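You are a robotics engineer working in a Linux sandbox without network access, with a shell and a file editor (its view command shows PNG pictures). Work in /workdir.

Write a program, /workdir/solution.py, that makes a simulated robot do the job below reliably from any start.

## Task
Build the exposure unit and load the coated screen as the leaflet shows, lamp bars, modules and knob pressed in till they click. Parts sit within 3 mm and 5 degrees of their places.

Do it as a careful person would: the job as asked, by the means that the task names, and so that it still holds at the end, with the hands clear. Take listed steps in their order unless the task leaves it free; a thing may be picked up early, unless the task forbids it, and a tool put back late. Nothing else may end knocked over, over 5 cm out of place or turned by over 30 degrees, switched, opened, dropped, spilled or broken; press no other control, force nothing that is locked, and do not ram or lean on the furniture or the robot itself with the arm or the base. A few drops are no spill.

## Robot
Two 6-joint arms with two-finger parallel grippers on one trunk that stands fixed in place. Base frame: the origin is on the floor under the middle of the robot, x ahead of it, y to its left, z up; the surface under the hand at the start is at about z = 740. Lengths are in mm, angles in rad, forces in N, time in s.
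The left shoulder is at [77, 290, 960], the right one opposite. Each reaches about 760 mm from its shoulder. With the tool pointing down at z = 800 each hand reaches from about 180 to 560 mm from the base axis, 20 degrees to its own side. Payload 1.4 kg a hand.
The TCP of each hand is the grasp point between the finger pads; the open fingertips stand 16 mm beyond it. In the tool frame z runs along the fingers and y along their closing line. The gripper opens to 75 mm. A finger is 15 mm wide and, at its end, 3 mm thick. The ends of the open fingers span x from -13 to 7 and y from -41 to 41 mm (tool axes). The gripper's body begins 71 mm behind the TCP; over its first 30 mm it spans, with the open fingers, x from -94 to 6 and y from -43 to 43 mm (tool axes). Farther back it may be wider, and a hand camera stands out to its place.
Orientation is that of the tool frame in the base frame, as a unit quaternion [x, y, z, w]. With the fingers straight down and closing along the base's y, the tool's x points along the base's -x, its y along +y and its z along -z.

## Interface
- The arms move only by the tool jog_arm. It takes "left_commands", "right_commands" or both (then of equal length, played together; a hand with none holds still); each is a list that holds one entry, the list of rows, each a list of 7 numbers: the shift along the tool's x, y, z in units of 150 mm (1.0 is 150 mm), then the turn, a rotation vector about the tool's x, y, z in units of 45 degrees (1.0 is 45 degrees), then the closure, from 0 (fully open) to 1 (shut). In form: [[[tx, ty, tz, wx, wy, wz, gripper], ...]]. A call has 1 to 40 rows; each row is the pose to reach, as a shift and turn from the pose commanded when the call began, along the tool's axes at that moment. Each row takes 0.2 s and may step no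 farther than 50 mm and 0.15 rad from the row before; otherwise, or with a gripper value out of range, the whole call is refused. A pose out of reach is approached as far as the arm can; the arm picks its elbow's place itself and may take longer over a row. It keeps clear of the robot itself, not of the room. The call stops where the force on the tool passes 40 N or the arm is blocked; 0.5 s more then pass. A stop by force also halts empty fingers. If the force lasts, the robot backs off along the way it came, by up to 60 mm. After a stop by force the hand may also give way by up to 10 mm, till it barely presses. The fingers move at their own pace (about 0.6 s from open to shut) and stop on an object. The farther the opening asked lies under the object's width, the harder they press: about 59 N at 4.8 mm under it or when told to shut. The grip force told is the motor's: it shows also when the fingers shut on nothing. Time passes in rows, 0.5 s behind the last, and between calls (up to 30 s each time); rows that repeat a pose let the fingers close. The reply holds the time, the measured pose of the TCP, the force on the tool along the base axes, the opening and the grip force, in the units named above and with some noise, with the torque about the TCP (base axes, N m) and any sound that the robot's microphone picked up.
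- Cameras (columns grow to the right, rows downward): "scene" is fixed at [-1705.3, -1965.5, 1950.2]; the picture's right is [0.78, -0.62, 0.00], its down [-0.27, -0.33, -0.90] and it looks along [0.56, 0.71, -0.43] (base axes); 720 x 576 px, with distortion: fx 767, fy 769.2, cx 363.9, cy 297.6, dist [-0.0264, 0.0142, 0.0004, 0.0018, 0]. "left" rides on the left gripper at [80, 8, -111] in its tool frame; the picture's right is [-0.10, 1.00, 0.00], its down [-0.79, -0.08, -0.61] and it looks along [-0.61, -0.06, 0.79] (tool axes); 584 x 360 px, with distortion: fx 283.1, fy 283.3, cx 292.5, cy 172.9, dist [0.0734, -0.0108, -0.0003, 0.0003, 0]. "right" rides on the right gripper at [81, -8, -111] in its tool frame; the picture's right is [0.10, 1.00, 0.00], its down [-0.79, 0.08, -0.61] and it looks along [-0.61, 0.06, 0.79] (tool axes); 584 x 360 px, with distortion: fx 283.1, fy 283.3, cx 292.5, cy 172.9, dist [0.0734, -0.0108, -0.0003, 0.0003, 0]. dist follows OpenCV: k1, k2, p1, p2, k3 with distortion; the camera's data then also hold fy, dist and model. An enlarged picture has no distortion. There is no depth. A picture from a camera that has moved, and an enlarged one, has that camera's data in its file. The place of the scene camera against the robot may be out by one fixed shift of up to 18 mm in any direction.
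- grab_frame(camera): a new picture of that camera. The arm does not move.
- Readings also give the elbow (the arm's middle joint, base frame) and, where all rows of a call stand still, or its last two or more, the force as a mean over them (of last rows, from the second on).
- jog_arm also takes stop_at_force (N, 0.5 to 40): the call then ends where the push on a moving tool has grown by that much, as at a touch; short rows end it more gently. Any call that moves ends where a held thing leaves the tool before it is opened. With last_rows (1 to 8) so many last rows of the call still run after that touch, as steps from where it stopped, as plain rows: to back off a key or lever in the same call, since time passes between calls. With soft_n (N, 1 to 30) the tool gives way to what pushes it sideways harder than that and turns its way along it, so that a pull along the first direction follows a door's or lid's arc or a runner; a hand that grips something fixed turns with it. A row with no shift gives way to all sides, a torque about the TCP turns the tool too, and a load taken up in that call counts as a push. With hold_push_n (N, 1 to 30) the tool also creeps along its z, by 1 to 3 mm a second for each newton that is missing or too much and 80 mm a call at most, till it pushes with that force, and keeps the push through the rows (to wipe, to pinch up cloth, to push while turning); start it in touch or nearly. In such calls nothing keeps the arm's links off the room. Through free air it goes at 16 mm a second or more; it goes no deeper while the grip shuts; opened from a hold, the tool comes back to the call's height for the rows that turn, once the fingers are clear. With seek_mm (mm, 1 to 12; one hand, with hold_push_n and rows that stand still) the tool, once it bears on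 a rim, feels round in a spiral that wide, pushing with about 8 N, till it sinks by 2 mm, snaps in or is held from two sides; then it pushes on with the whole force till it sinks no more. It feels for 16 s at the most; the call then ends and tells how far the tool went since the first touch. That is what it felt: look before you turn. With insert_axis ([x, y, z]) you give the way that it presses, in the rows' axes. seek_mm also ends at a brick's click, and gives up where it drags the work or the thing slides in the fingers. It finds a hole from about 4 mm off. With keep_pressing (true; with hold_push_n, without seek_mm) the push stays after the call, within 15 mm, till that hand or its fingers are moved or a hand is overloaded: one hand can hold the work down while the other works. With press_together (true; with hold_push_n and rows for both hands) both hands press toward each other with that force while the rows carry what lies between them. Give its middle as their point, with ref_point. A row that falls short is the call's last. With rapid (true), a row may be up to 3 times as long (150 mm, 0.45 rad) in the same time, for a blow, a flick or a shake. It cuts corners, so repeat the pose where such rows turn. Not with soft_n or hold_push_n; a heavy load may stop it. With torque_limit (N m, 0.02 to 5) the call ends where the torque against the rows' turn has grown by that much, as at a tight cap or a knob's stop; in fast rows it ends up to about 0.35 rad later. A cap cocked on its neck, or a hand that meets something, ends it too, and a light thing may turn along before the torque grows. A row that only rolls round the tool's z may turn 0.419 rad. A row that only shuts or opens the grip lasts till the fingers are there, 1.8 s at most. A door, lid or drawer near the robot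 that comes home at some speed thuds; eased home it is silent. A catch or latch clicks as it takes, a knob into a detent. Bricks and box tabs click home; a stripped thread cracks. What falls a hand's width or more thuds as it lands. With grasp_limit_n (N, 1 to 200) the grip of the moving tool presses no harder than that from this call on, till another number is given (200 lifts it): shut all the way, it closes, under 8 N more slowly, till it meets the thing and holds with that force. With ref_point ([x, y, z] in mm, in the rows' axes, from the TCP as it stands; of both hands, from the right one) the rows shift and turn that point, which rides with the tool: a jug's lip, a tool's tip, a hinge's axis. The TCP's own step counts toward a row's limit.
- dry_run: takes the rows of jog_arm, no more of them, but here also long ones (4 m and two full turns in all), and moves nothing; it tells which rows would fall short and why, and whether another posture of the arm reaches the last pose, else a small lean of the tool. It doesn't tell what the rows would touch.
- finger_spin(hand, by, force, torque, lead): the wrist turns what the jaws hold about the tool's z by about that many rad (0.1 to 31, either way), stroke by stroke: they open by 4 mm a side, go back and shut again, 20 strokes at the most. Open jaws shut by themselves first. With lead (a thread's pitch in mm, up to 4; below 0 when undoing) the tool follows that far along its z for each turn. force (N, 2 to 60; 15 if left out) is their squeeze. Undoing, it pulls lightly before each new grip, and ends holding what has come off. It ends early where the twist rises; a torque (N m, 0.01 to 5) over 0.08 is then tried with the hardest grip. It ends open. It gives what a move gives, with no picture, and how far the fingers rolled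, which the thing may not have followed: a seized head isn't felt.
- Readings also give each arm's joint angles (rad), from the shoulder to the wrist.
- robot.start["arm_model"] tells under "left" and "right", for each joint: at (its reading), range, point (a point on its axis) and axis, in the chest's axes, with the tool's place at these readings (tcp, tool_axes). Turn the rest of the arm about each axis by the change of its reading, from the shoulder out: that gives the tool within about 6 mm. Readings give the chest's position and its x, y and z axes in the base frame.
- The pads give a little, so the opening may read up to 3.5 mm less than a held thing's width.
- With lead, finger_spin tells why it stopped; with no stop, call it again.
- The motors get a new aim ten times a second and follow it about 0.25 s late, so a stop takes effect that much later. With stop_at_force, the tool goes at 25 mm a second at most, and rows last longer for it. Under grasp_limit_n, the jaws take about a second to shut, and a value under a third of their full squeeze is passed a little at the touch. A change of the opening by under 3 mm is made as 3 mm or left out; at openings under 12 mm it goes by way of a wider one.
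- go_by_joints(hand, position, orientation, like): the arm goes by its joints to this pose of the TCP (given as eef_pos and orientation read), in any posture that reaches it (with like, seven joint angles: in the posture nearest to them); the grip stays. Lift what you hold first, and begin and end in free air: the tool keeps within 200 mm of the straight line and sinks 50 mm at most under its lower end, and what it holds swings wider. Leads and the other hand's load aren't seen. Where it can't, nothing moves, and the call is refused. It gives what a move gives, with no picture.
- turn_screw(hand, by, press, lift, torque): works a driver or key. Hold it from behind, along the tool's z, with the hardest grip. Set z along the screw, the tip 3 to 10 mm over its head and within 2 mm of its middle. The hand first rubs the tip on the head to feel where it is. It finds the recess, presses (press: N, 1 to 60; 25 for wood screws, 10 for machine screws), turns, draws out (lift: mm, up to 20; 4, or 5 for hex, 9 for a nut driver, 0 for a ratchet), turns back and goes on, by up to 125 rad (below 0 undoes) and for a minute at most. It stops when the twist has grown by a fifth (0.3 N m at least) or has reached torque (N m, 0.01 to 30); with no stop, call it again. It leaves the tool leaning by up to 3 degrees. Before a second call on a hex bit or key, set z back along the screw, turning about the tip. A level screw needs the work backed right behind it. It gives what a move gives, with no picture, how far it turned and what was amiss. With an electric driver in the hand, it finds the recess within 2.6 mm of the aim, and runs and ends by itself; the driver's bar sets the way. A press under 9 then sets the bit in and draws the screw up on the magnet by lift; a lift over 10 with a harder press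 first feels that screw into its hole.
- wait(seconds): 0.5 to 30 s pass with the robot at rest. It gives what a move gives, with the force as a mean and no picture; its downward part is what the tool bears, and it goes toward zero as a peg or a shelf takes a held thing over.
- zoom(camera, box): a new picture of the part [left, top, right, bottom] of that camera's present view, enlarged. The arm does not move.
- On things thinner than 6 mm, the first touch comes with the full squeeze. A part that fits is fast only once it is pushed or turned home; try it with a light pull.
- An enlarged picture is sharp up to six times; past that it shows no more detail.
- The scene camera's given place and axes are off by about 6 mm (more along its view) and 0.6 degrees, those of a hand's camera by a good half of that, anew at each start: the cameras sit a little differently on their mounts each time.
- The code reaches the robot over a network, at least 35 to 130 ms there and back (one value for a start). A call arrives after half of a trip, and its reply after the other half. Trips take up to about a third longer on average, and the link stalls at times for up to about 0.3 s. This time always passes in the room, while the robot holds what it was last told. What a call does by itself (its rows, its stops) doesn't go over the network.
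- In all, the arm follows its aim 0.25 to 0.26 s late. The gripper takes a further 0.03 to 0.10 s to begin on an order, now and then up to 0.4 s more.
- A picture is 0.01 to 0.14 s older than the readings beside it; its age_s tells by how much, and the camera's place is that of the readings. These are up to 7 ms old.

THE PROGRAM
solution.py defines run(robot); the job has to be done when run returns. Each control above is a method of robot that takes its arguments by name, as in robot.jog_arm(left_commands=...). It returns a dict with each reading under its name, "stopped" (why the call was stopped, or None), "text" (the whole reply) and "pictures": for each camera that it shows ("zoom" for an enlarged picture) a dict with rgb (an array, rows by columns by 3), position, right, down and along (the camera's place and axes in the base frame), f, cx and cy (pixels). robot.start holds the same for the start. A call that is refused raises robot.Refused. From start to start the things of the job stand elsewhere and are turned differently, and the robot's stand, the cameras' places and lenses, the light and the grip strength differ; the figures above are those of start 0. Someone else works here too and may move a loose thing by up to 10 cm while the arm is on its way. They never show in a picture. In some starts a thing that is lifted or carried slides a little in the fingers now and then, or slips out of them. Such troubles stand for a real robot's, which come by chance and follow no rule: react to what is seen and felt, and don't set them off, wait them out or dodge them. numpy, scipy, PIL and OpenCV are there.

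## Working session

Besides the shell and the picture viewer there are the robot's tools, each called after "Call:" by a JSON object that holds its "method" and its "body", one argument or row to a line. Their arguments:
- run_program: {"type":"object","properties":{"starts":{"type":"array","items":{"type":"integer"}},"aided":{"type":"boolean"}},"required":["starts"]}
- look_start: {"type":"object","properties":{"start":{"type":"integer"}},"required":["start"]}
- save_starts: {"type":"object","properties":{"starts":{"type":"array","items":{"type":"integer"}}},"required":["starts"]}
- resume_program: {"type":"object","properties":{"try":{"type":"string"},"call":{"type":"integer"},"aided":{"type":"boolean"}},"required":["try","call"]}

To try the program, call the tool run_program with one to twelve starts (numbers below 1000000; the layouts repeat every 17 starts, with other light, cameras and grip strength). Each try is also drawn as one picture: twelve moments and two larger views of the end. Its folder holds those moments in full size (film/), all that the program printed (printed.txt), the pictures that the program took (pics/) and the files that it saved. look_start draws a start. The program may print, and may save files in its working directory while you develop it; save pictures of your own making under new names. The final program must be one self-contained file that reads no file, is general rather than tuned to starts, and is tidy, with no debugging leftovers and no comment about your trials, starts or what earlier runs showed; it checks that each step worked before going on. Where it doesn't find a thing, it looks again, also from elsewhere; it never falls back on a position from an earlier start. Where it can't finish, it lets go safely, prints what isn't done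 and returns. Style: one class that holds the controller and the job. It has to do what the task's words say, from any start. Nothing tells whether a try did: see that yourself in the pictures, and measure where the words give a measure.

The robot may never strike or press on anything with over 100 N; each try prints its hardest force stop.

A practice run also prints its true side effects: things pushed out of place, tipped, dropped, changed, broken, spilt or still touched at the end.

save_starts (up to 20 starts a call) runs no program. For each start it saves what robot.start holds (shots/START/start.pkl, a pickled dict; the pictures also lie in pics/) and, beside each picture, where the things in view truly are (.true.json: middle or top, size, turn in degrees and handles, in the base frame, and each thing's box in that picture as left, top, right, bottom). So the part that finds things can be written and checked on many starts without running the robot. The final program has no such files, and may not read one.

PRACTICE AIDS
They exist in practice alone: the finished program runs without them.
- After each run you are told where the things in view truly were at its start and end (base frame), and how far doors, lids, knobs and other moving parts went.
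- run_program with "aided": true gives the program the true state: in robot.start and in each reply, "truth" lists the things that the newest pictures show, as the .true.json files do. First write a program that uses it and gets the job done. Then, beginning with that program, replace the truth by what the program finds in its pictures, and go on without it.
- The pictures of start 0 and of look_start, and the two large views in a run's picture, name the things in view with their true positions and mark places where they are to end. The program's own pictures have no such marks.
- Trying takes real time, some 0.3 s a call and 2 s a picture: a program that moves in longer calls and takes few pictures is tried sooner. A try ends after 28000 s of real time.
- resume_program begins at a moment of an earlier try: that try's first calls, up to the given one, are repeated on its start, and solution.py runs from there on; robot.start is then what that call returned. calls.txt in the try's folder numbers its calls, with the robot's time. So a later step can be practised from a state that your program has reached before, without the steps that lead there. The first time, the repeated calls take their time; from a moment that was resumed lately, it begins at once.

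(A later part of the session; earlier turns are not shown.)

```bash
cd /workdir; cat src/h_handle.py
```

```text
    # ------------------------------------------------------------ handling parts

    def refit(self, pictures, thing, *spread):
        """Fits a thing near its known pose; spreads as in stiffness."""
        T = self.place_of(thing)
        views = self.views(pictures, thing.kind, T, thing)
        return max((fit(views, SHAPES[thing.kind], T, stiffness(*spread), (*coarse, 1.2, .7, .5, .4))
                    for coarse in ((), (4, 2.8, 1.8))), key=lambda found: found.merit)

    def correct(self, arm, miss, pivot):
        """Moves the hand's aim by what a point of it was seen to miss."""
        self.settle(arm, nudged(tool_pose(arm, arm.aim), miss, pivot))

    def close_up(self, arm, thing):
        model = SHAPES[thing.kind]
        return self.snap(arm, apply(self.place_of(thing), model.centre), norm(model.size) / 2 + 12)

    def grip(self, arm, thing, stance):
        """Steers the fingers round a part by sight, shuts them, and measures how it sits between them."""
        model, down = SHAPES[thing.kind], way_in(stance['tool'])
        gap = min(45, apply(thing.T, model.corners)[:, 2].max() + 24 - stance['tool'][2, 3])
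        self.call_up(arm)
        arm.opening = min(75, stance['width'] + stance['margin'])
        self.approach(arm, shift(-gap * down) @ stance['tool'])
        for _ in range(3):
            found = self.refit([self.close_up(arm, thing)], thing, 5, 5, .7, .5, .5, 4)
            if found.score < (.55 if norm((found.T - thing.T)[:2, 3]) < 4 else .64):
                raise Setback(f'the {thing.kind} is no longer where it was')
            tool = found.T @ inv(thing.T) @ stance['tool']
            miss = difference(shift(-gap * down) @ tool, tool_pose(arm, arm.q), PADS)
            self.correct(arm, miss, PADS)
            if norm(miss[:2]) < stance['margin'] / 4:
                break
        if thing.seat is not None:
            self.case.T = shift((found.T - thing.T)[:3, 3] * [1, 1, 0]) @ self.case.T
        self.step(arm, gap * down, 6)
        self.set_opening(arm, 0, 4)
        if not -4.5 < arm.width - stance['width'] < 3:
            raise Setback(f'the fingers did not get the {thing.kind}')
        along_pads = difference(inv(tool_pose(arm, arm.q)) @ tool, np.eye(4), PADS) * [1, 0, 1, 0, 1, 0]
        arm.held, arm.grasp, thing.seat = thing, nudged(np.eye(4), along_pads, PADS) @ stance['grasp'], None
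        self.measure_grasp(arm, self.close_up(arm, thing), grounded=True)
        arm.point = apply(arm.grasp, model.centre)

    def lift(self, arm):
        part = PARTS[arm.held.kind]
        self.step(arm, 8 * Z, 3, part.weight * Z)
        self.step(arm, max(30, part.entry) * Z)

    def let_go(self, arm, margin=8):
        """Opens the fingers and draws them out."""
        if arm.held:
            arm.held.T, arm.held = self.place_of(arm.held), None
        self.set_opening(arm, min(75, arm.width + margin + 2))
        arm.point = PADS
        self.step(arm, -35 * way_in(tool_pose(arm, arm.aim)), 7, np.zeros(3))

    def land(self, arm, move):
        """Lowers the held part onto what is under it, and hands its weight over."""
        self.step(arm, move, 2.5)
        self.play(arm, [arm.aim] * 2, push=np.zeros(3))

    def measure_grasp(self, arm, picture, grounded=False):
        """Fits the held part between the pads, where one picture tells little about its distance.

        While it stands on the ground its height is known; afterwards a change has to show clearly to be believed."""
        thing, tool = arm.held, tool_pose(arm, arm.q)
        model, down = SHAPES[thing.kind], way_in(tool) @ tool[:3, :3]
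        views, level = self.views([picture], thing.kind, tool @ arm.grasp, thing, tool), np.cross(Y, down)

        def trial(doubt, slides, turns, *guesses):
            turns = np.diag(turns) * DEG
            modes = np.block([[np.diag(slides) @ [level, Y, down], np.zeros((3, 3))],
                              [np.cross(turns, apply(arm.grasp, model.centre) - PADS), turns]])
            fits = [fit(views, model, guess @ arm.grasp, np.linalg.inv(modes.T @ modes),
                        (2.5, 1.7, 1.2, .7, .5, .4), arm.grasp) for guess in (np.eye(4), *guesses)]
            return [(found.merit - doubt, found) for found in fits]

        if grounded:
            trials = trial(0, (3, .5, .1), (.5, .5, .7), *shift(np.outer([-3, 3], level)))
        else:
            trials = [*trial(0, (.03, .1, .03), (.1, .1, .1)),
                      *trial(4, (.03, .1, 4), (.1, .1, .1), *shift(np.outer([-3, 3, 7], down))),
                      *trial(35 if thing.kind == 'fan' else 13, (2 if model.size[0] > 100 else .03, .5, 2), (2, 5, 1),
                             *(about(PADS, ry(swing)) for swing in (-18, -8, 8, 18)))]
        found = max(trials, key=lambda entry: entry[0])[1]
        if found.score > .5:
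            arm.grasp = found.T
        return found.score

    def set_down(self, arm, stance):
        """Puts the held part on the bench."""
        self.travel(arm, readings_for(arm, shift(25 * Z) @ stance['tool']))
        self.measure_grasp(arm, self.close_up(arm, arm.held))
        self.settle(arm, shift(10 * Z) @ stance['tool'] @ stance['grasp'] @ inv(arm.grasp))
        self.land(arm, -12.5 * Z)
        self.let_go(arm, stance['margin'])

    def sight_seat(self, arm, thing, seat, bases):
        """Looks at a part and its place together, and follows the case by what shows of it and of the parts on it.

        Returns the place and the picture."""
        radius = max(norm(SHAPES[thing.kind].size[:2]) / 2 + 45, 120 * (self.case.kind == 'unit'))
        picture, goal = self.snap(arm, self.place_of(thing)[:3, 3], radius), None
        if arm.held:
            self.measure_grasp(arm, picture)
        for base in bases:
            found = self.refit([picture], base, 3, 3, 1, .3, .3, 1.5 if base is self.case else .3)
            if found.score > .55 and found.sought > 20:
                goal = found.T @ inv(self.place_of(base)) @ self.case.T @ seat
                self.case.T = pose(rz(heading(goal[:3, 0])), (*goal[:2, 3], TABLE + seat[2, 3])) @ inv(seat)
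        if goal is None:
            raise Setback('the case is no longer where it was')
        return goal, picture

    def bases(self, *kinds):
        return [self.case, *(thing for kind in kinds for thing in self.things if thing.kind == kind and thing.seat is not None)]

    def line_up(self, arm, seat, bases, aside):
        """Steers the held part by sight to just over its place, and returns how far over."""
        thing, part = arm.held, PARTS[arm.held.kind]
        foot = lattice([-.5, .5], [-.5, .5], [0]) * SHAPES[thing.kind].size * bool(part.period)
        for look in range(7):
            goal = shift((part.entry + HOVER) * Z + aside) @ self.sight_seat(arm, thing, seat, bases)[0]
            off = apply(goal, foot) - apply(self.place_of(thing), foot)
            if norm(off[:, :2], axis=1).max() < .5 + .15 * look and np.abs(off[:, 2]).max() < 3:
                return HOVER - off[:, 2].mean()
            miss = difference(goal, self.place_of(thing))
            self.correct(arm, miss * (1 if norm(miss[:3]) > 4 else .6), arm.grasp[:3, 3])
        return HOVER

    def press_home(self, arm, clicks, most):
        """Presses harder and harder until the part clicks; one held slightly askew clicks only as it is let go."""
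        for force in np.linspace(9, most, 5):
            if self.clicks == clicks:
                self.bear(arm, -force * Z)
        self.bear(arm, -4 * Z)
        self.bear(arm, np.zeros(3))
        if self.clicks == clicks:
            self.set_opening(arm, arm.width + 6)
            self.step(arm, 3 * Z)
        if self.clicks == clicks:
            self.set_opening(arm, 0)
        return self.clicks > clicks

    def lower(self, arm, seat, landed=0):
        """Steers a part that has play in its place down to the very middle of it."""
        thing = arm.held
        for _ in range(12):
            miss = difference(self.sight_seat(arm, thing, seat, self.bases('screen')[::-1])[0], self.place_of(thing))[:3]
            height, aside = -miss[2], np.clip(.6 * miss, -3, 3) * [1, 1, 0]
            if height > 11:
                self.step(arm, aside - 9 * Z, 2.5)
                continue
            if landed and norm(miss[:2]) < .6 + .15 * landed:
                return
            if landed:
                self.step(arm, 9 * Z, 3, PARTS[thing.kind].weight * Z)
                self.correct(arm, np.r_[aside - 2 * Z, 0, 0, 0], PADS)
            self.land(arm, -7 * Z if landed else aside - (max(height, 0) + 1.5) * Z)
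            landed += 1

    def insert(self, arm, seat):
        """Puts the held part into its place; where it lands on the rim, that tells its true distance for the next try."""
        thing, part, clicks, most = arm.held, PARTS[arm.held.kind], self.clicks, 26
        bases, mouth = self.bases('screen', 'pad'), part.entry - (1.8 if part.clicks else 3)
        self.approach(arm, shift((part.entry + 15) * Z) @ self.case.T @ seat @ inv(arm.grasp))
        ahead = unit(np.cross(tool_pose(arm, arm.q)[:3, 1], Z))
        for along, across in ((0, 0), (0, 0), (1, 0), (-1, 0), (0, 1), (0, -1), (2, 0), (-2, 0)):
            gap = self.line_up(arm, seat, bases, 1.1 * (along * ahead + across * np.cross(Z, ahead)))
            self.step(arm, -(gap + 7.5) * Z, 2)
            for force in (0, 4)[part.clicks:]:
                if force:
                    self.bear(arm, -force * Z)
                goal = self.sight_seat(arm, thing, seat, bases)[0]
                *aside, height = (inv(goal) @ self.place_of(thing))[:3, 3]
                if height < mouth or norm(aside) > 1.5:
                    break
            if part.clicks and (height < mouth or height < part.entry + 1 and norm(aside) < 1.2 or self.clicks > clicks):
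                self.step(arm, -max(height, 0) * Z, 4)
                if self.press_home(arm, clicks, most):
                    return
                most = min(most + 3, 33)
            elif height >= mouth:
                ray = arm.eye[:3, 3] - arm.grasp[:3, 3]
                ray /= max(.4 * norm(ray), tool_pose(arm, arm.q)[2, :3] @ ray)
                arm.grasp = shift(np.clip(part.entry - .5 - height, -3, 3) * ray * (SHAPES[thing.kind].size[1] < 45)) @ arm.grasp
            elif self.case.kind == 'unit':
                return self.lower(arm, seat)
            else:
                return self.land(arm, -(max(height, 0) + 1.5) * Z)
            self.bear(arm, part.weight * Z)
            self.step(arm, (part.entry + HOVER + 4 - (inv(goal) @ self.place_of(thing))[2, 3]) * Z, 4)
            self.settle(arm, shift((part.entry + HOVER) * Z) @ goal @ inv(arm.grasp))
        raise Setback(f'the {thing.kind} does not go in')

    def check_seated(self, thing, seat):
        """Measures from two sides how a part and the loose ones under it sit; returns how far aside it is."""
        pictures = self.look_round(apply(self.place_of(thing), SHAPES[thing.kind].centre), 70 if thing.kind == 'post' else 105, 2)
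        for picture in pictures:
            found = self.refit([picture], self.case, 6, 6, 3, .7, .7, 2)
            if found.score < .55:
                raise Setback('the case is no longer where it was')
            picture.T = self.case.T @ inv(found.T) @ picture.T
        for other in self.bases('screen', 'pad', 'weight')[1:] or [thing]:
            found = self.refit(pictures, other, 3, 3, 3, 1.5, 1.5, 3)
            other.seat = inv(self.case.T) @ found.T
        off = difference(thing.seat, seat, SHAPES[thing.kind].centre)
        if found.score < .5 or norm(off[:2]) > (7 if self.case.kind == 'unit' else 3) or off[2] > 3 or norm(off[3:5]) > 4 * DEG:
            thing.T, thing.seat = found.T, None
            raise Setback(f'the {thing.kind} does not sit in its place')
        return off[:3] * [1, 1, 0]

    def centre(self, plan):
        """Checks a part that was let go in its place, and sets it anew as long as it sits off the middle."""
        arm, thing, aim = plan.arm, plan.thing, plan.seat
        for attempt in range(5):
            off = self.check_seated(thing, plan.seat)
            worst = max(norm((other.seat - plan.seat)[:2, 3]) for other in [thing, *self.bases('pad')[1:]])
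            if self.case.kind != 'unit' or worst < 1.5 + .3 * attempt or attempt == 4:
                return
            thing.T, aim = self.place_of(thing), shift(-.5 * off) @ aim
            plan.put['tool'] = thing.T @ inv(plan.put['grasp'])
            self.grip(arm, thing, plan.put)
            self.lower(arm, aim, 1)
            thing.seat = plan.seat
            self.let_go(arm)

    # ------------------------------------------------------------ moving the case

    def lane(self, goal):
        """The room that the case sweeps on its way to a goal."""
        block = shape(box(0, 0, 296, 206, 0, 40, 'plain'))
        return [(block, nudged(self.case.T, share * difference(goal, self.case.T), (0, 0, 0))) for share in np.linspace(0, 1, 7)]

    def working_place(self):
        """The nearest place between the mats to which the case can be drawn."""
        fixed = height_map([(SHAPES[fixture.kind], fixture.T) for fixture in self.fixtures]) > TABLE + 1
        front = apply(self.case.T, SHAPES['case'].corners)[:, 0].min()
        farthest = min(front - self.bench()[0, 0] + 25, self.case.T[0, 3] - 345)
        moves = [shift((-pull, aside, 0)) @ self.case.T for pull in np.arange(farthest, 20, -20) for aside in (0, 10, -10, 20, -20)]
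        touched = (fixed & (height_map(self.lane(self.case.T)[:1]) > TABLE + 1)).sum()
        return next((goal for goal in moves if (fixed & (height_map(self.lane(goal)) > TABLE + 1)).sum() <= touched), self.case.T)

    def rim_hold(self, goal):
        """The arm and the tool's pose on the case's rim, nearly in line with its weight, that serve best for a move."""
        obstacles, options = self.obstacles(self.case), []
        holds = [pose(rz(turned + flip) @ DOWN @ ry(lean), (*point, RIM - 1.5 + abs(lean) / 15)) @ shift(-PADS)
                 for turned, point in [*((0, (x, y)) for x in range(-40, 21, 10) for y in (-93.5, 93.5)),
                                       *((90, (-138.5, y)) for y in range(-40, 41, 10))]
                 for flip in (0, 180) for lean in range(-30, 31, 10)]
        T = self.case.T @ np.array(holds)
        out_of_line = (apply(T, PADS) - apply(self.case.T, (25, 0, 0)))[:, 1]
        for arm in self.arms.values():
            leeway = np.min([self.leeway(arm, readings_for(arm, shift(up * Z) @ end @ holds))
                             for end in (self.case.T, goal) for up in (0, 50)], axis=0)
            room = np.min([headroom(obstacles.wide, fingers_at(T, 18)), self.clearance(arm, T, obstacles.far),
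                           self.clearance(arm, goal @ holds, obstacles.far)], axis=0)
            cost = np.abs(out_of_line) / 15 + 5 * (1 + T[:, 2, 2]) + 12 * np.maximum(0, .4 - leeway) + 100 * ((room < 0) | (leeway < 0))
            options.append((cost.min(), arm, holds[cost.argmin()]))
        cost, arm, hold = min(options, key=lambda option: option[0])
        if cost >= 100:
            raise Setback('the case cannot be taken by its rim')
        return arm, hold

    def slide_case(self, goal):
        """Slides the case by its rim, with a push that grows until it keeps up."""
        if norm((goal - self.case.T)[:2, 3]) < 15:
            return
        self.find_case()
        arm, hold = self.rim_hold(goal)
        self.call_up(arm)
        arm.opening = 18
        self.approach(arm, shift(25 * Z) @ self.case.T @ hold)
        found = self.refit([self.snap(arm)], self.case, 5, 5, 1.5, .3, .3, 2)
        if found.score < .55:
            raise Setback('the case is no longer where it was')
        self.correct(arm, difference(shift(20 * Z) @ found.T @ hold, tool_pose(arm, arm.q), PADS), PADS)
        self.step(arm, -22 * Z, 5)
        self.set_opening(arm, 0)
        if not 1.5 < arm.width < 6:
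            raise Setback('the fingers did not get the rim')
        start, way, force = tool_pose(arm, arm.q), (goal - self.case.T)[:3, 3], 5
        for _ in range(30):
            gone = (tool_pose(arm, arm.q) - start)[:3, 3] @ unit(way)
            if gone > norm(way) + 2:
                break
            behind = (tool_pose(arm, arm.aim) - start)[:3, 3] @ unit(way) - gone
            force = np.clip(force + .12 * (behind - 3), 0, 24)
            self.slide(arm, shift(min(gone + 18, norm(way) + 10) * unit(way)) @ start, 3, force * unit(way))
        self.bear(arm, np.zeros(3))
        self.let_go(arm, 13)
        self.find_case()

    # ------------------------------------------------------------ the job

    def free_hand(self, arm):
        """Puts what the hand still holds back where it took it, unless it has clicked in, and opens the fingers."""
        if arm.opening and not arm.held:
            return
        source, arm.source = arm.source, None
        self.bear(arm, np.zeros(3))
        if arm.held and source and self.clicks > source.clicks:
            arm.held.seat = source.seat
        elif arm.held and source and not arm.opening and arm.width > 6:
            self.lift(arm)
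            return self.set_down(arm, source.pick)
        self.let_go(arm, 14)

    def recover(self):
        """Frees the hands and looks how things stand."""
        for arm in self.arms.values():
            self.free_hand(arm)
        self.find_case()
        for thing in [thing for thing in self.things if thing.unsure and thing.seat is None]:
            self.find_again(thing)

    def persist(self, action, *arguments):
        """Does an action, and again after each setback."""
        for self.setbacks in range(7):
            try:
                if self.setbacks and self.things:
                    self.recover()
                return action(*arguments)
            except Setback as setback:
                print(f'Trying again, as {setback}.')
        raise Failure

    def advance(self, things, seats=(), keep_free=()):
        """Takes the handiest of some loose parts one hop toward a seat, or out of the way."""
        things[0].unsure = True
        plan = self.choose(things, seats, keep_free)
        thing, arm, things[0].unsure = plan.thing, plan.arm, False
        thing.unsure, arm.source, plan.clicks = True, plan, self.clicks
        self.grip(arm, thing, plan.pick)
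        self.lift(arm)
        if plan.seat is None:
            self.set_down(arm, plan.put)
            self.find_again(thing)
            return
        self.insert(arm, plan.seat)
        thing.seat, arm.source = plan.seat, None
        self.unchecked = None if PARTS[thing.kind].clicks else plan
        self.let_go(arm)

    def fit_one(self, kind, places):
        """Brings one part of a kind nearer to its place or into it, and checks it there."""
        if self.unchecked and self.unchecked.thing.seat is None:
            self.unchecked = None
        if not self.unchecked and self.open_seats(kind, places):
            self.take_stock([kind])
            things = [thing for thing in self.things if thing.kind == kind and thing.seat is None]
            if not things:
                raise Setback(f'a {kind} is not to be found')
            self.advance(things, self.open_seats(kind, places))
        if self.unchecked:
            self.centre(self.unchecked)
            self.unchecked = None

    def open_seats(self, kind, places):
        taken = [thing.seat[:3, 3] for thing in self.things if thing.kind == kind and thing.seat is not None]
        return [shift(place) for place in places if all(norm(place - other) > 10 for other in taken)]

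    def install(self, steps):
        for kind, places in steps:
            for _ in range(5 + 3 * len(places)):
                if self.open_seats(kind, places):
                    self.persist(self.fit_one, kind, places)
            if self.open_seats(kind, places):
                raise Failure

    def shift_case(self, goal):
        """Clears the way of the case and slides it there; where that fails, the job goes on with the case as it stands."""
        if norm((goal - self.case.T)[:2, 3]) < 15:
            return
        lane = self.lane(goal)
        swept = height_map(lane) > TABLE + 1

        def clear_and_slide():
            for _ in range(12):
                things = [thing for thing in self.things
                          if thing.seat is None and swept[map_index(apply(thing.T, SHAPES[thing.kind].edges['point']))].any()]
                if not things:
                    return self.slide_case(goal)
                self.advance(things, (), lane)

        try:
            self.persist(clear_and_slide)
        except Failure:
            print('The case could not be moved.')
            self.recover()

    def build(self):
        self.persist(self.take_stock, PARTS, self.persist(self.survey))
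        home = self.case.T
        self.shift_case(self.working_place())
        self.install(FITTING)
        way = (home - self.case.T)[:3, 3]
        self.shift_case(shift(max(0, norm(way) - 28) * unit(way)) @ self.case.T)
        self.install(LOADING[:1])
        self.case.kind = 'unit'
        self.install(LOADING[1:])

    def run(self):
        try:
            self.build()
        except Setback as setback:
            print(f'Giving up, as {setback}.')
        except Failure:
            print('Giving up.')
        for arm in list(self.arms.values()) * 3:
            try:
                self.free_hand(arm)
                self.park(arm)
            except Setback as setback:
                print(f'While clearing the hands, {setback}.')
        undone = [f'{len(self.open_seats(*step))} x {step[0]}' for step in FITTING + LOADING if self.open_seats(*step)]
        print('Not in place: ' + ', '.join(undone) if undone else 'The unit is built and the screen is loaded.')


def run(robot):
    ExposureUnitBuilder(robot).run()
```

```bash
cd /workdir; cat src/g_plan.py src/f_move.py
```

```text
    # ------------------------------------------------------------ taking stock

    def nearest_arm(self, point):
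        return min(self.arms.values(), key=lambda arm: norm(point - arm.links.base))

    def look_round(self, point, radius, count):
        """Pictures of a ball round a point from directions that differ."""
        arm = self.nearest_arm(point)
        self.call_up(arm)
        posts, pictures, arm.opening = self.lookouts(arm, point), [], 75
        cost = np.abs(posts.distance - 3.2 * radius) / 150 - 2 * np.minimum(posts.ray[:, 2], .85)
        for _ in range(count if len(cost) else 0):
            best = np.argmin(cost + 1.5 * np.abs(posts.q - arm.aim).max(1))
            cost = cost + 8 * np.maximum(0, .6 - norm(posts.ray - posts.ray[best], axis=1))
            self.travel(arm, posts.q[best])
            pictures.append(self.snap(arm, point, radius))
        return pictures

    def inspect(self, kind, T):
        """Measures a part from close by."""
        model = SHAPES[kind]
        return self.identify(self.look_round(apply(T, model.centre), norm(model.size) / 2 + 20, 3), kind, T)

    def missing(self, kind):
        return PARTS[kind].count - sum(thing.kind == kind for thing in self.things)

    def follow_up(self, pictures, kind, region):
        """Inspects what looks like a missing part in the pictures, and takes into stock what is one."""
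        doubtful = []

        def enter(found):
            centre = apply(found.T, SHAPES[kind].centre)
            if self.missing(kind) and all(norm(centre - apply(self.place_of(thing), SHAPES[thing.kind].centre)) > 12
                                          for thing in self.things):
                self.things.append(Record(kind=kind, T=found.T, seat=None, unsure=False))

        for candidate in self.search(pictures, kind, region)[:self.missing(kind) + 3]:
            if not self.missing(kind) or len(doubtful) >= self.missing(kind) and candidate.score < .6:
                break
            found = self.inspect(kind, candidate.T)
            if found.score > .8:
                enter(found)
            elif found.score > .68:
                doubtful.append(found)
        for found in sorted(doubtful, key=lambda found: -found.score):
            enter(found)

    def bench(self):
        """Low and high corner of the area that the mats and the case span."""
        mats = np.array([fixture.T[:2, 3] for fixture in self.fixtures if fixture.kind == 'mat'])
        middle = np.r_[mats[:, 0].mean(), mats[:, 1].mean() if len(mats) == 2 else self.case.T[1, 3]]
        return middle + np.array([[-175, -415], [175, 415]])

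    def take_stock(self, kinds, pictures=()):
        """Finds the missing parts of these kinds: in the given pictures, then in new ones from nearer and nearer."""
        region = self.bench() + [[-70, -70], [110, 70]]
        for spacing in (None, 260, 170):
            if spacing and any(map(self.missing, kinds)):
                xs, ys = (np.linspace(low + 90, high - 90, 1 + round((high - low - 180) / spacing)) for low, high in region.T)
                pictures = [picture for point in lattice(xs, ys, [TABLE]) for picture in self.look_round(point, spacing / 2, 1)]
            for kind in filter(self.missing, kinds):
                self.follow_up(pictures, kind, region)

    def find_again(self, thing):
        """Looks for a part where it was last, then round there, then all over the bench."""
        T, model = self.place_of(thing), SHAPES[thing.kind]
        self.things = [other for other in self.things if other is not thing]
        T = shift(-max(0, headroom(self.ground().heights, apply(T, model.edges['point']))) * Z) @ T
        found = self.inspect(thing.kind, T)
        if found.score > (.65 if norm(difference(found.T, T, model.centre)[:3]) < 10 else .72):
            self.things.append(Record(kind=thing.kind, T=found.T, seat=None, unsure=False))
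            return
        point = np.r_[T[:2, 3], TABLE + 15]
        self.follow_up(self.look_round(point, 130, 3), thing.kind, point[:2] + np.array([[-150], [150]]))
        self.take_stock([thing.kind])

    def find_case(self):
        """Measures the case anew."""
        point = apply(self.case.T, SHAPES['case'].centre)
        for count, guess in ((1, self.case.T), (3, None)):
            for picture in self.look_round(point, 100 + 30 * count, count):
                T = self.sight_case(picture, guess)
                if T is not None:
                    self.case.T = pose(rz(heading(T[:3, 0])), (*T[:2, 3], TABLE))
                    return
        raise Setback('the case is not in view')

    # ------------------------------------------------------------ planning

    def stances(self, kind, lie, spots, leans, obstacles):
        """Every way for a hand to hold a part that lies so, moved to each of the spots, with its cost."""
        model, ways, rows, spare = SHAPES[kind], grasps(kind), [], len(spots) > 1
        for R, margin, penalty in leans:
            T = lie @ ways.T @ about(PADS, R)
            askance = np.abs((lie @ ways.T)[:, 2, 1])
            chosen = np.flatnonzero((T[:, 2, 2] < -.45) & ((askance < askance.min() + .02) | (PARTS[kind].period > 0)
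                                                           | (len(spots) == 1) & (askance < .5)))
            T = T[chosen]
            if leans is TIPPED:
                T[:, 2, 3] -= apply(T @ inv(ways.T[chosen]), model.corners)[..., 2].min(1)
            if len(spots) > 1:
                above = np.hstack([fingers_at(T, ways.width[chosen]), apply(T, BULK)])[..., 2].min(1) > 0
                T, chosen = T[above], chosen[above]
            for number, arm in enumerate(self.arms.values()):
                for first in range(0, len(spots), 20):
                    poses = spots[first:first + 20, None] @ T
                    leeway = np.min([self.leeway(arm, readings_for(arm, shift(up * Z) @ poses)) for up in (0, 45)], axis=0)
                    spot, way = np.nonzero(leeway > .04 + .04 * spare)
                    poses, leeway, way = poses[spot, way], leeway[spot, way], chosen[way]
                    fingers = np.hstack([fingers_at(poses, ways.width[way] + extra) for extra in (0, margin)])
                    room, bulk = headroom(obstacles.near, fingers), self.clearance(arm, poses, obstacles.far)
                    row = np.zeros(len(way), STANCE)
                    row['sight'] = sight = unit(apply(poses, arm.eye[:3, 3]) - apply(poses, PADS))[:, 2]
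                    row['arm'], row['spot'], row['family'] = number, first + spot, 2 * ways.family[way] + number
                    row['tool'], row['grasp'], row['width'], row['margin'] = poses, inv(ways.T[way]), ways.width[way], margin
                    row['cost'] = (penalty + ways.flaw[way] + 5 * (1 + poses[:, 2, 2]) + 2 * (1 - sight) + 3 * askance[way] ** 2
                                   + 6 * np.maximum(0, .3 - leeway) + np.maximum(0, 1 - bulk / 20)
                                   + np.clip(1 - headroom(obstacles.wide, fingers), 0, 1.5) + .4 * np.maximum(0, 3 - room))
                    rows.append(row[(room > .3) & (bulk > 5 * spare)])
        return np.concatenate([np.zeros(0, STANCE), *rows])

    def free_spots(self, kind, lie, heights):
        """Moves that take a part lying at the origin to level, free places."""
        high, low, (near, far) = widened(heights, 14), -widened(-heights, 14), self.bench()
        period = PARTS[kind].period if lie[2, 2] > .9 else 360
        points = lattice(np.arange(near[0] + 15, far[0] - 100, 12), np.arange(near[1] + 20, far[1] - 20, 12), [0])
        points[:, 2] = heights[map_index(points)]
        points = points[(points[:, 2] < TABLE + MAT + 1) & (high - low < 1)[map_index(points)]]
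        spots = np.concatenate([np.zeros((0, 4, 4)), *pose(rz(np.arange(0, period or 1, 15)), points[:, None])])
        footprint = apply(spots @ lie, SHAPES[kind].edges['point'][::7])
        under = map_index(footprint)
        spots = spots[(high[under].max(1) - low[under].min(1) < 1) & (footprint[..., 0].min(1) > near[0] - 10)]
        return self.chance.permutation(spots)[:300 if period else 60]

    def plan(self, thing, seats, keep_free, detours):
        """The next pick and put on the cheapest way to one of the seats or, without seats, to a free place.

        With detours, a part that no one grasp serves at both ends is set down in between and taken anew."""
        kind, here, size = thing.kind, np.eye(4)[None], 2 * grasps(thing.kind).family.max() + 2
        obstacles, small = self.obstacles(thing), SHAPES[kind].size[1] < 45
        around = Record(near=obstacles.near, wide=obstacles.wide, far=self.obstacles().far)
        picks = self.stances(kind, thing.T, here, STRAIGHT + ASKEW * int(norm(SHAPES[kind].size) < 66), around)
        picks['cost'] += 2 * self.setbacks * self.chance.random(len(picks))
        puts, ends = np.zeros(0, STANCE), []
        for seat in seats:
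            puts = np.r_[puts, self.stances(kind, self.case.T @ seat, here, [(np.eye(3), 8, 0)], obstacles)]
            ends += [seat] * (len(puts) - len(ends))
        puts['cost'] = 2 * puts['cost'] + (10 if small else 35) * np.maximum(0, .68 - puts['sight'])

        def totals(stances):
            return stances['cost'] + least(puts['cost'], puts['family'], size)[stances['family']]

        if detours:
            heights = np.maximum(obstacles.heights, height_map(keep_free))
            for R in [np.eye(3), rx(90)][:1 + (small and thing.T[2, 2] < .7)]:
                lie = resting(SHAPES[kind], R)
                spots = self.free_spots(kind, lie, heights)
                level = self.stances(kind, lie, spots, STRAIGHT[:1], obstacles)
                onward = least(totals(level) if seats else level['cost'], level['spot'], len(spots))
                if small and kind != 'post' and thing.T[2, 2] < .7:
                    level = np.r_[level, self.stances(kind, lie, spots, TIPPED, obstacles)]
                level['cost'] += onward[level['spot']] + 3.5
                puts = np.r_[puts, level]
        if not np.isfinite(totals(picks)).any():
            return Record(thing=thing, cost=np.inf)
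        pick = picks[totals(picks).argmin()]
        best = np.where(puts['family'] == pick['family'], puts['cost'], np.inf).argmin()
        pick['grasp'] = puts[best]['grasp']
        return Record(thing=thing, cost=totals(picks).min(), arm=self.arms[HANDS[pick['arm']]], pick=pick, put=puts[best],
                      seat=ends[best] if best < len(ends) else None)

    def choose(self, things, seats, keep_free):
        """The plan for the handiest of some parts."""
        plans = sorted((self.plan(thing, seats, keep_free, False) for thing in things), key=lambda plan: plan.cost)
        for plan in plans:
            if plan.cost > 7:
                plan = self.plan(plan.thing, seats, keep_free, True)
            if np.isfinite(plan.cost):
                return plan
        raise Setback(f'there is no way to take the {things[0].kind}')

    # ------------------------------------------------------------ moving

    def obstacles(self, *skip):
        heights = self.surface(*skip)
        near = widened(heights, 2)
        wide = widened(near, 4)
        return Record(heights=heights, near=near, wide=wide, far=widened(wide, 10))

    @staticmethod
    def leeway(arm, q):
        """How far the joints are from their limits and the elbow from stretching, in rad."""
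        return np.minimum(np.minimum(q - arm.links.range[:, 0], arm.links.range[:, 1] - q).min(-1), q[..., 2] + .95)

    @staticmethod
    def within_reach(arm, q):
        low, high = (arm.links.range + [.02, -.02]).T
        return np.clip(q, np.r_[low[:2], -1.15, low[3:]], high)

    @staticmethod
    def clearance(arm, T, heights):
        """Room in mm that the hand's bulk has over a surface and beside the robot, the parked arm and the wall."""
        bulk = apply(T, BULK)
        x, y = bulk[..., 0], bulk[..., 1] * SIDE[arm.name]
        beside = np.min([x - 135, np.hypot(x - 60, y - 300) - 90, 720 - y, np.hypot(x - 130, y + 400) - 200], axis=(0, -1))
        return np.minimum(headroom(heights, bulk) - 3, 3 * beside)

    def play(self, arm, path, openings=None, trim=None, push=None):
        """Sends joint angles as rows, led by a trim and by what a steadily changing push needs.

        A call that is cut short is a setback."""
        path, trim = np.array(path), arm.trim if trim is None else trim
        pushes = np.linspace(arm.push, arm.push if push is None else push, len(path) + 1)[1:]
        poses = forward(arm.links, self.within_reach(arm, path + trim + strain(arm.links, path, pushes, arm.point)))
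        openings = np.broadcast_to(arm.opening if openings is None else openings, len(poses))
        while len(poses):
            steps = inv(arm.command) @ poses[:40]
            turns = rotvec(steps[:, :3, :3])
            count = max(1, np.cumprod(norm(turns, axis=1) < 2).sum())
            rows = np.c_[steps[:, :3, 3] / 150, turns / (45 * DEG), np.clip(1 - openings[:40] / 75, 0, 1)][:count]
            reply = self.call('jog_arm', **{arm.name + '_commands': [rows.tolist()]})
            self.take_readings(reply)
            arm.command, arm.opening = poses[count - 1], openings[count - 1]
            if reply['stopped'] or 'out of reach' in reply['text']:
                self.rebase(arm)
                arm.astray, reason = True, reply['stopped'] or 'out of reach'
                if not arm.opening or 'left the tool' not in reason:
                    raise Setback(f'the {arm.name} arm was stopped ({reason})')
            else:
                poses, openings = poses[count:], openings[count:]
        arm.aim, arm.trim, arm.push = self.within_reach(arm, path[-1]), trim, pushes[-1]

    @staticmethod
    def sweep(arm, start, end, stride=40):
        """Evenly spaced joint angles, eased in at the end, that keep within the limits of a row."""
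        poses = forward(arm.links, np.linspace(start, end, 21))
        steps = inv(poses[:-1]) @ poses[1:]
        count = 20 * max(norm(steps[:, :3, 3], axis=1).max() / stride, norm(rotvec(steps[:, :3, :3]), axis=1).max() / .12)
        share = np.cumsum([.5, *[1] * int(count), .5])
        return start + (end - start) * (share / share[-1])[:, None]

    def slide(self, arm, T, stride=12, push=None):
        """Moves the fingers along a straight line."""
        start = tool_pose(arm, arm.aim)
        step = difference(T, start)
        count = 1 + int(max(norm(step[:3]) / stride, norm(step[3:]) / .08))
        path = readings_for(arm, np.array([nudged(start, step * (k + 1) / count, (0, 0, 0)) for k in range(count)]))
        self.play(arm, path, push=push)

    def step(self, arm, move, stride=12, push=None):
        self.slide(arm, shift(move) @ tool_pose(arm, arm.aim), stride, push)

    def bear(self, arm, push):
        """Stays where the hand has got to and pushes there with this force."""
        rows = 2 + int(max(norm(push - arm.push) / 2, np.abs(arm.q - arm.aim).max() / .03))
        self.play(arm, np.linspace(arm.aim, arm.q, rows + 1)[1:], trim=np.zeros(6), push=push)

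    def settle(self, arm, T):
        """Goes to T nearby so that friction holds each joint back as it will on the way down from there."""
        q = readings_for(arm, T)
        if self.leeway(arm, q) < -.1:
            raise Setback(f'the {arm.name} arm does not reach')
        lead = LAG * np.where(readings_for(arm, shift(-10 * Z) @ T) - q < -LAG, -1, 1)
        self.play(arm, [*self.sweep(arm, arm.aim, q - 2.5 * lead, 12), *(q - k * lead for k in (2.5, 1, .4, 0))], trim=.6 * lead)

    def travel(self, arm, goal):
        """Goes to joint angles through free air; away from both ends it stays above anything that may stand loose."""
        obstacles, routes = self.obstacles(), []

        def raised(q, height):
            lifted = q + np.array([0, -1, 0, 1, 0, 0]) * height / norm(forward(arm.links, q)[:2, 3] - arm.links.base[:2])
            return self.within_reach(arm, lifted)

        for first, last in sorted(np.ndindex(5, 5), key=sum):
            stops = [arm.aim, *(raised(q, 35 * k) for q, k in ((arm.aim, first), (goal, last)) if k), goal]
            poses = tool_pose(arm, np.vstack([np.linspace(a, b, 30) for a, b in zip(stops, stops[1:])]))
            points = fingers_at(poses, max(arm.width, arm.opening))
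            if arm.held:
                points = np.hstack([points, apply(poses @ arm.grasp, SHAPES[arm.held.kind].edges['point'][::3])])
            away = norm(poses[:, None, :2, 3] - poses[[0, -1], :2, 3], axis=2).min(1)
            room = np.min([self.clearance(arm, poses, obstacles.far), 3 * (points[..., 0].min(1) - 125),
                           np.where(away < 3, 99, headroom(obstacles.far, points)),
                           np.where(away < 35, 99, points[..., 2].min(1) - TABLE - 72)], axis=0)
            routes.append(((np.minimum(away, 22) - room).max(), stops))
            if routes[-1][0] <= 0:
                break
        stops = min(routes, key=lambda route: route[0])[1]
        path = [*np.vstack([self.sweep(arm, a, b, 25 if arm.held else 40) for a, b in zip(stops, stops[1:])]), goal]
        self.play(arm, path, trim=np.zeros(6))
        if arm.astray and not arm.held:
            arm.astray = False
            self.take_readings(self.call('go_by_joints', hand=arm.name, position=arm.command[:3, 3].tolist(), like=arm.angles,
                                         orientation=Rotation.from_matrix(arm.command[:3, :3]).as_quat().tolist()))

    def approach(self, arm, T):
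        self.travel(arm, readings_for(arm, shift(10 * Z) @ T))
        self.settle(arm, T)

    @staticmethod
    def polar(arm, bearing, reach, height, lean=0):
        """Joint angles for the fingers pointing down, at a bearing toward the arm's own side."""
        swing = rz(bearing * SIDE[arm.name])
        return joints(arm.links, pose(swing @ ry(-lean) @ DOWN, np.r_[arm.links.base[:2], height] + reach * swing @ X))

    def park(self, arm):
        goal = self.polar(arm, 35, 250, 960)
        if np.abs(goal - arm.aim).max() > .05:
            self.travel(arm, goal)

    def call_up(self, arm):
        """Gives an arm the bench to itself."""
        for other in self.arms.values():
            if other is not arm:
                self.park(other)

    def set_opening(self, arm, opening, rows=3):
        self.play(arm, [arm.aim] * (rows + 1), np.r_[np.linspace(arm.width, opening, rows + 1)[1:], opening])

    # ------------------------------------------------------------ first look round

    def lookouts(self, arm, point):
        """Safe postures from which the camera has a point in its free field."""
        q = self.chance.uniform([-1.2, -.4, -.8, -.55, -.45, -1.7], [1.2, 1, 1, .15, .45, 1.7], (40000, 6))
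        q[:, 3] -= q[:, 1] + q[:, 2]
        q = np.vstack([arm.aim, q[self.leeway(arm, q) > .08]])
        T = tool_pose(arm, q)
        camera = T @ arm.eye
        seen = apply(inv(camera), point)
        ray, slope = unit(camera[:, :3, 3] - point), seen[:, :2] / np.maximum(seen[:, 2:], 1)
        good = np.flatnonzero((T[:, 2, 3] > 850) & (T[:, 2, 3] < 1000) & (ray[:, 2] > .5) & (np.abs(slope[:, 0]) < .7)
                              & (np.abs(slope[:, 1] + .28) < .16))
        heights = self.obstacles().far
        good = good[np.minimum(self.clearance(arm, T[good], heights), headroom(heights, fingers_at(T[good], 75))) > 35]
        return Record(q=q[good], ray=ray[good], slope=slope[good], distance=norm(seen[good], axis=1))

    def sweep_bench(self, arm):
        """Wide pictures of the arm's half of the bench, then of the case from postures that differ widely."""
        pictures, case = [], None
        arm.opening = 0
        for bearing, reach in ((20, 235), (-10, 235), (-42, 250), (-35, 390), (-8, 390), (18, 390)):
            bearing, lean = (bearing, reach / 30 - 8) + self.chance.uniform(-3, 3, 2) * self.setbacks
            goal = self.polar(arm, bearing, reach, 1000 - reach / 6, lean)
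            self.play(arm, [*self.sweep(arm, arm.aim, goal), goal])
            pictures.append(self.snap(arm))
        for picture in pictures[::-1] * 2:
            if not getattr(picture, 'sighting', None):
                found = self.sight_case(picture, case)
                case = case if found is None else found
        return pictures

    def calibrate(self, arm):
        point = apply(self.case.T, SHAPES['case'].centre)
        posts = self.lookouts(arm, point)
        worth = (np.abs(posts.slope[:, 0]) < .3) * (posts.distance > 240) * posts.ray[:, 2] / posts.distance
        chosen = [worth.argmax()]
        for _ in range(6):
            apart = norm((posts.q[:, None] - posts.q[chosen]) * [1.5, 1, 1, 1, 1.3, .6], axis=2).min(1)
            chosen.append((apart * worth).argmax())
        pictures, arm.opening = [], 75
        for q in sorted(posts.q[chosen], key=lambda q: q[5]):
            self.travel(arm, q)
            pictures.append(self.snap(arm, point, 140))
            self.sight_case(pictures[-1], self.case.T)
        self.solve_eye(arm, pictures)
        return pictures

    def survey(self):
        for arm in self.arms.values():
            self.play(arm, self.sweep(arm, arm.aim, self.polar(arm, 35, 250, 960)))
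        wide, close = [], []
        for arm in self.arms.values():
            wide += self.sweep_bench(arm)
            self.play(arm, self.sweep(arm, arm.aim, self.polar(arm, 35, 250, 960)))
        if not any(picture.sighting for picture in wide):
            raise Setback('the case is not in view')
        self.solve_arms(wide)
        self.find_fixtures(wide)
        for arm in self.arms.values():
            self.call_up(arm)
            close += self.calibrate(arm)
        self.solve_arms(wide + close)
        self.find_fixtures(wide)
        return wide
```

```bash
cd /workdir; cat src/d_core.py src/e_find.py
```

```text
class Setback(Exception):
    """A step did not work as meant."""


class Failure(Exception):
    """A step did not work however often it was tried."""


class ExposureUnitBuilder:
    """Controller and job."""

    def __init__(self, robot):
        self.robot = robot
        self.arms = {}
        start = robot.start
        for hand in HANDS:
            self.arms[hand] = Record(name=hand, links=read_links(start['arm_model'][hand], start['chest position']),
                                     error=ERROR_MEAN.copy(), calibrated=False, astray=False, held=None, grasp=None,
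                                     source=None, point=PADS)
        self.chance = np.random.default_rng(0)
        self.clicks = 0
        self.setbacks = 0
        self.case = None
        self.unchecked = None
        self.things = []
        self.fixtures = []
        self.take_readings(start)
        for hand, arm in self.arms.items():
            camera = start['pictures'][hand]
            axes = Rotation.from_matrix(np.array([camera['right'], camera['down'], camera['along']]).T).as_matrix()
            self.rebase(arm)
            arm.mount = arm.eye = inv(arm.command) @ pose(axes, camera['position'])
            arm.opening = arm.width
            arm.lens = Record(size=np.array(np.shape(camera['rgb'])[1::-1]), focal=camera['f'],
                              centre=np.array([camera['cx'], camera['cy']]))

    # ------------------------------------------------------------ readings and pictures

    def call(self, control, **arguments):
        try:
            reply = getattr(self.robot, control)(**arguments)
        except self.robot.Refused as refusal:
            raise Setback(f'{control} was refused: {refusal}') from refusal
        self.clicks += any(sound in reply['text'] for sound in ('click', 'snap'))
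        return reply

    def take_readings(self, reply):
        for hand, arm in self.arms.items():
            arm.angles = list(reply[hand + '_joint angles'])
            arm.q = (np.array(arm.angles)[arm.links.used] - arm.links.zero) * arm.links.signs
            arm.width = reply[hand + '_width']

    @staticmethod
    def rebase(arm):
        """Takes the measured pose as the commanded one, as the robot does at the start and after a stop."""
        arm.command, arm.aim, arm.trim, arm.push = forward(arm.links, arm.q), arm.q, np.zeros(6), np.zeros(3)

    def snap(self, arm, point=None, radius=0):
        """A picture of the whole view, or enlarged on a ball round a point."""
        middle = half = arm.lens.size / 2
        if point is not None:
            seen = apply(inv(camera_pose(arm, arm.q, arm.error)), point)
            half = half * np.clip(arm.lens.focal * radius * norm(seen) / max(seen[2], 30) ** 2 / half[1], .2, 1)
            middle = np.clip(project(arm.lens, seen), half, arm.lens.size - half)
        reply = self.call('zoom', camera=arm.name, box=np.r_[middle - half, middle + half].round().astype(int).tolist())
        return self.develop(arm, reply['pictures']['zoom'])

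    def develop(self, arm, data):
        """A picture with its camera's true pose and a mask over the hand."""
        rgb = np.asarray(data['rgb'])
        picture = Record(arm=arm, rgb=rgb, image=cv2.GaussianBlur(rgb.astype(np.float32), (0, 0), .8),
                         focal=data['f'], centre=np.array([data['cx'], data['cy']]) - .5, width=arm.width, q=arm.q)
        return self.register(picture)

    @staticmethod
    def register(picture):
        arm = picture.arm
        picture.T = camera_pose(arm, picture.q, arm.error)
        picture.frame = np.ones(picture.image.shape[:2], np.uint8)
        picture.frame[4:-4, 4:-4] = 0
        picture.frame[max(0, int(picture.centre[1] + .3 * picture.focal)):] = 1
        picture.mask = picture.frame.copy()
        for s in (-1, 1):
            for half in FINGER_HALVES:
                corners = apply(inv(arm.eye), (half + picture.width / 2 * Y) * [1, s, 1])
                cover(picture.mask, picture, corners, 1.3 if arm.calibrated else 7)
        return picture

    # ------------------------------------------------------------ calibration

    def sight_case(self, picture, guess=None):
        """Fits the case freely to one picture, from a guess or from a search; notes it in the picture."""
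        if guess is None:
            turns, region = pose(rz(np.arange(0, 360, 5))), np.array([[250, -250], [720, 450]])
        else:
            turns, region = pose(rz(heading(guess[:3, 0]) + np.arange(-8, 9, 4))), guess[:2, 3] + [[-80], [80]]
        picture.sighting = None
        seated = [thing for thing in self.things if thing.seat is not None]
        guesses = [T for _, T in scan(picture, picture.mask, shape(*case_body()), turns, region, 6)[:3]]
        for T in [guess][:bool(seated) and guess is not None] + guesses:
            hiders = [(SHAPES[thing.kind], inv(T @ thing.seat) @ picture.T) for thing in seated]
            found = fit([(picture, hiders, inv(picture.T))], SHAPES[self.case.kind if seated else 'case'], T,
                        stiffness(30, 30, 30, 6, 6, 10), (10, 7, 5, 3, 2, 1.2, .7, .4)[2 * (T is guess):])
            if found.score > (.62 if seated else .75) and found.share > (.12 if seated else .28):
                picture.sighting = Record(T=inv(picture.T) @ found.T, information=found.information)
                return found.T
        return None

    def solve_arms(self, pictures):
        """Finds the errors of both arms that make all sightings agree on one case, flat on the table."""
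        groups, centre, count = [], SHAPES['case'].centre, len(ERROR_MEAN)
        noise = np.linalg.inv(stiffness(.6, .6, .4, .07, .07, .12))
        for arm in self.arms.values():
            own = [picture for picture in pictures if picture.arm is arm and picture.sighting]
            if own:
                spread = np.linalg.inv([picture.sighting.information for picture in own]) + noise
                groups.append((arm, np.array([picture.q for picture in own]),
                               np.array([picture.sighting.T for picture in own]),
                               np.linalg.inv(np.linalg.cholesky(spread))))
                rough = own[-1].T @ own[-1].sighting.T

        def misfit(x):
            case, terms = pose(rz(x[2]), (x[0], x[1], TABLE)), [x[3:]]
            for (arm, q, seen, weight), error in zip(groups, x[3:].reshape(-1, count)):
                T = camera_pose(arm, q, ERROR_MEAN + ERROR_SPREAD * error) @ seen
                off = np.c_[apply(T, centre) - apply(case, centre), rotvec(T[:, :3, :3] @ case[:3, :3].T)]
                off = (weight @ off[..., None])[..., 0]
                terms.append((off / (1 + (off ** 2).sum(1, keepdims=True) / 30) ** .35).ravel())
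            return np.concatenate(terms)

        x = least_squares(misfit, np.r_[rough[:2, 3], heading(rough[:3, 0]), np.zeros(count * len(groups))]).x
        for group, error in zip(groups, x[3:].reshape(-1, count)):
            group[0].error = ERROR_MEAN + ERROR_SPREAD * error
        self.case = Record(kind='case', T=pose(rz(x[2]), (x[0], x[1], TABLE)), seat=None)
        for picture in pictures:
            self.register(picture)

    def solve_eye(self, arm, pictures):
        """Finds the camera's place on the hand from the outline of the open fingers."""
        views = [(Record(**{**vars(picture), 'mask': picture.frame}), [], inv(arm.mount))
                 for picture in pictures if picture.arm is arm and picture.width > 72]
        model, prior = open_fingers(), stiffness(4, 3, 5, .3, .3, .3)
        fits = [fit(views, model, shift(guess), prior, (4, 3, 2, 1, .6, .4), np.eye(4))
                for guess in ((0, 0, 0), (-6, 0, 8), (6, 0, -8), (0, 5, 0), (0, -5, 0))]
        best = max(fits, key=lambda found: found.merit)
        if best.score < .6:
            raise Setback(f'the {arm.name} camera does not show its fingers clearly')
        arm.eye, arm.calibrated = inv(best.T) @ arm.mount, True

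    # ------------------------------------------------------------ finding things

    def place_of(self, thing):
        """A thing's pose, whether it lies loose, sits in the case or rides in a hand."""
        for arm in self.arms.values():
            if arm.held is thing:
                return tool_pose(arm, arm.q) @ arm.grasp
        return thing.T if thing.seat is None else self.case.T @ thing.seat

    def views(self, pictures, kind, T, skip=None, frame=np.eye(4)):
        """The pictures as views for fitting a model at T, each with the known things that may hide it."""
        model, views = SHAPES[kind], []
        others = [(SHAPES[thing.kind], self.place_of(thing)) for thing in [self.case, *self.things] if thing is not skip]
        for picture in pictures:
            eye, hiders = picture.T[:3, 3], []
            ray = apply(T, model.centre) - eye
            for other, where in others:
                middle = apply(where, other.centre) - eye
                aside = norm(middle - ray * np.clip(middle @ ray / (ray @ ray), 0, 1))
                if aside < (norm(model.size) + norm(other.size)) / 2:
                    hiders.append((other, inv(where) @ picture.T))
            views.append((picture, hiders, inv(picture.T) @ frame))
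        return views

    def find_fixtures(self, pictures):
        """The two mats and the leaflet, which the hands and the case have to keep clear of."""
        flat, y = stiffness(50, 50, .1, .05, .05, 10), self.case.T[1, 3]
        self.fixtures = []
        views = [(picture, [], inv(picture.T)) for picture in pictures]
        trials = [('leaflet', (25, 12, 8, 4, 2), [shift((x, y + side, TABLE)) for x in (660, 710, 760)
                                                  for side in (-70, 0, 70)])]
        for hand in HANDS:
            region = np.array([[360, -115], [590, 115]]) + [0, y + 290 * SIDE[hand]]
            turns = pose(rz(np.arange(-15, 16, 3)), -6 * Z)
            trials.append(('mat', (8, 4, 2), [T for picture in pictures if picture.arm.name == hand for _, T in
                                              scan(picture, picture.mask, SHAPES['mat'], turns, region, 5)[:1]]))
        for kind, blurs, guesses in trials:
            fits = [fit(views, SHAPES[kind], T, flat, blurs) for T in guesses]
            best = max(fits, key=lambda found: found.score * min(found.share, 1.5), default=None)
            if best and best.score > .4:
                self.fixtures.append(Record(kind=kind, T=best.T, seat=None))
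        mats = [fixture for fixture in self.fixtures if fixture.kind == 'mat']
        if not mats:
            raise Setback('the work mats are not in view')
        self.fixtures += [Record(kind='pegs', T=mat.T, seat=None) for mat in mats if mat.T[1, 3] > y]
        for arm in self.arms.values():
            arm.mat_colour = np.median(np.vstack([
                picture.image[silhouette(picture, SHAPES['mat'], mat.T) > picture.mask]
                for picture in pictures if picture.arm is arm for mat in mats]), axis=0)

    def surface(self, *skip):
        """The height map of all that is not in a hand or to be skipped."""
        skip = [*skip, *(arm.held for arm in self.arms.values())]
        return height_map([(SHAPES[thing.kind], self.place_of(thing)) for thing in [self.case, *self.fixtures, *self.things]
                           if not any(thing is other for other in skip)])

    def judge(self, pictures, kind, T, ground, blurs=(6, 4, 2.5, 1.5, .8, .4)):
        """Fits a loose part from a guess; the merit drops unless it has the part's colours and rests on the ground."""
        model = SHAPES[kind]
        found = fit(self.views(pictures, kind, T), model, T, stiffness(10, 10, 3, 8, 8, 15), blurs, slack=1.2)
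        placed = apply(found.T, model.edges['point'])
        if not found.matches or headroom(ground.low, placed) < -7 or headroom(ground.high, placed) > 7:
            found.score, found.merit = 0, -1e3
            return found
        pixels = np.vstack([match.picture.image[cv2.erode(silhouette(match.picture, model, found.T), None)
                                                > match.picture.mask][::5] for match in found.matches])
        found.colour = coloured(pixels, pictures[0].arm.mat_colour, PARTS[kind].colours).sum() / (len(pixels) + 1)
        doubt = max(0, .6 - found.colour) + .015 * (1 - found.T[2, 2])
        found.score, found.merit = found.score * (1 - doubt), found.merit - .5 * doubt * found.sought
        return found

    def ground(self):
        heights = self.surface(*(fixture for fixture in self.fixtures if fixture.kind == 'pegs'))
        return Record(heights=heights, low=-widened(-heights, 4), high=widened(heights, 4))

    def search(self, pictures, kind, region):
        """Fits of a kind of part anywhere in a region, the likeliest first and none on top of another."""
        model, part, ground = SHAPES[kind], PARTS[kind], self.ground()
        cell, points = 3.5 if model.size[1] > 80 else 2, model.edges['point']
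        guesses = []
        for picture in pictures:
            mask = picture.mask + sum(silhouette(picture, SHAPES[thing.kind], self.place_of(thing)) for thing in self.things)
            for score, T in scan(picture, mask, model, rests(kind, cell), region, cell, part.colours)[:2 + 2 * part.count]:
                ray = picture.T[:3, 3] - apply(T, model.centre)
                raised = shift(np.arange(-6, 100, 3)[:, None] * ray / ray[2]) @ T
                guesses.append((score, raised[np.argmax(headroom(ground.heights, apply(raised, points)) > -4)]))
        guesses.sort(key=lambda guess: -guess[0])
        fits = [self.judge(pictures, kind, T, ground) for _, T in guesses[:8 + 8 * part.count]]
        kept = []
        for found in sorted(fits, key=lambda found: -found.merit):
            if found.score > .4 and all(norm(difference(found.T, other.T, model.centre)[:3]) > 22 for other in kept):
                kept.append(found)
        return kept

    def identify(self, pictures, kind, T):
        """The best fit near a guess, among all the ways that the part may lie there."""
        model, ground = SHAPES[kind], self.ground()
        region = apply(T, model.centre)[:2] + np.array([[-25], [25]])
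        fits = [self.judge(pictures, kind, T, ground), *(found for found in self.search(pictures, kind, region)
                                                         if norm(difference(found.T, T, model.centre)[:2]) < 30)]
        T = max(fits, key=lambda found: found.merit).T
        if norm(model.size) < 75:
            middle = apply(T, model.centre)
            fits += [self.judge(pictures, kind, shift(middle - apply(rest, model.centre)) @ rest, ground)
                     for rest in rests(kind, 9)[::3]]
        for _ in range(2):
            T = max(fits, key=lambda found: found.merit).T
            guesses = [T @ over for over in turnovers(model)]
            guesses += [nudged(T, step, model.centre) for step in self.chance.normal(0, [2] * 3 + [6 / norm(model.size)] * 3, (5, 6))]
            fits += [self.judge(pictures, kind, guess, ground, (2, 1.4, 1, .7, .5, .4)) for guess in guesses]
        return self.laid_flat(pictures, kind, max(fits, key=lambda found: found.merit), ground)

    def laid_flat(self, pictures, kind, found, ground):
        """Takes the small tilt out of a fit that has level ground under it."""
        model, axis = SHAPES[kind], found.T[:3, np.abs(found.T[2, :3]).argmax()]
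        if not PARTS[kind].period and abs(found.T[2, 2]) < .5:
            axis = unit(Z - found.T[2, 2] * found.T[:3, 2])
        middle, tilt = apply(found.T, model.centre), np.cross(axis * np.sign(axis[2]), Z)
        level = ground.heights[map_index(apply(found.T, model.edges['point']))].max()
        if found.matches and norm(tilt) < .3 and ground.low[map_index(middle)] > level - 1:
            T = about(middle, rotation(tilt)) @ found.T
            T[2, 3] += level - apply(T, model.corners)[:, 2].min()
            flat = fit(self.views(pictures, kind, T), model, T, stiffness(5, 5, .7, .1, .1, 10), slack=1)
            if flat.merit > .8 * found.merit:
                found.T = flat.T
        found.T = shift(np.clip(-headroom(ground.low, apply(found.T, model.edges['point'])), 0, 4) * Z) @ found.T
        return found
```

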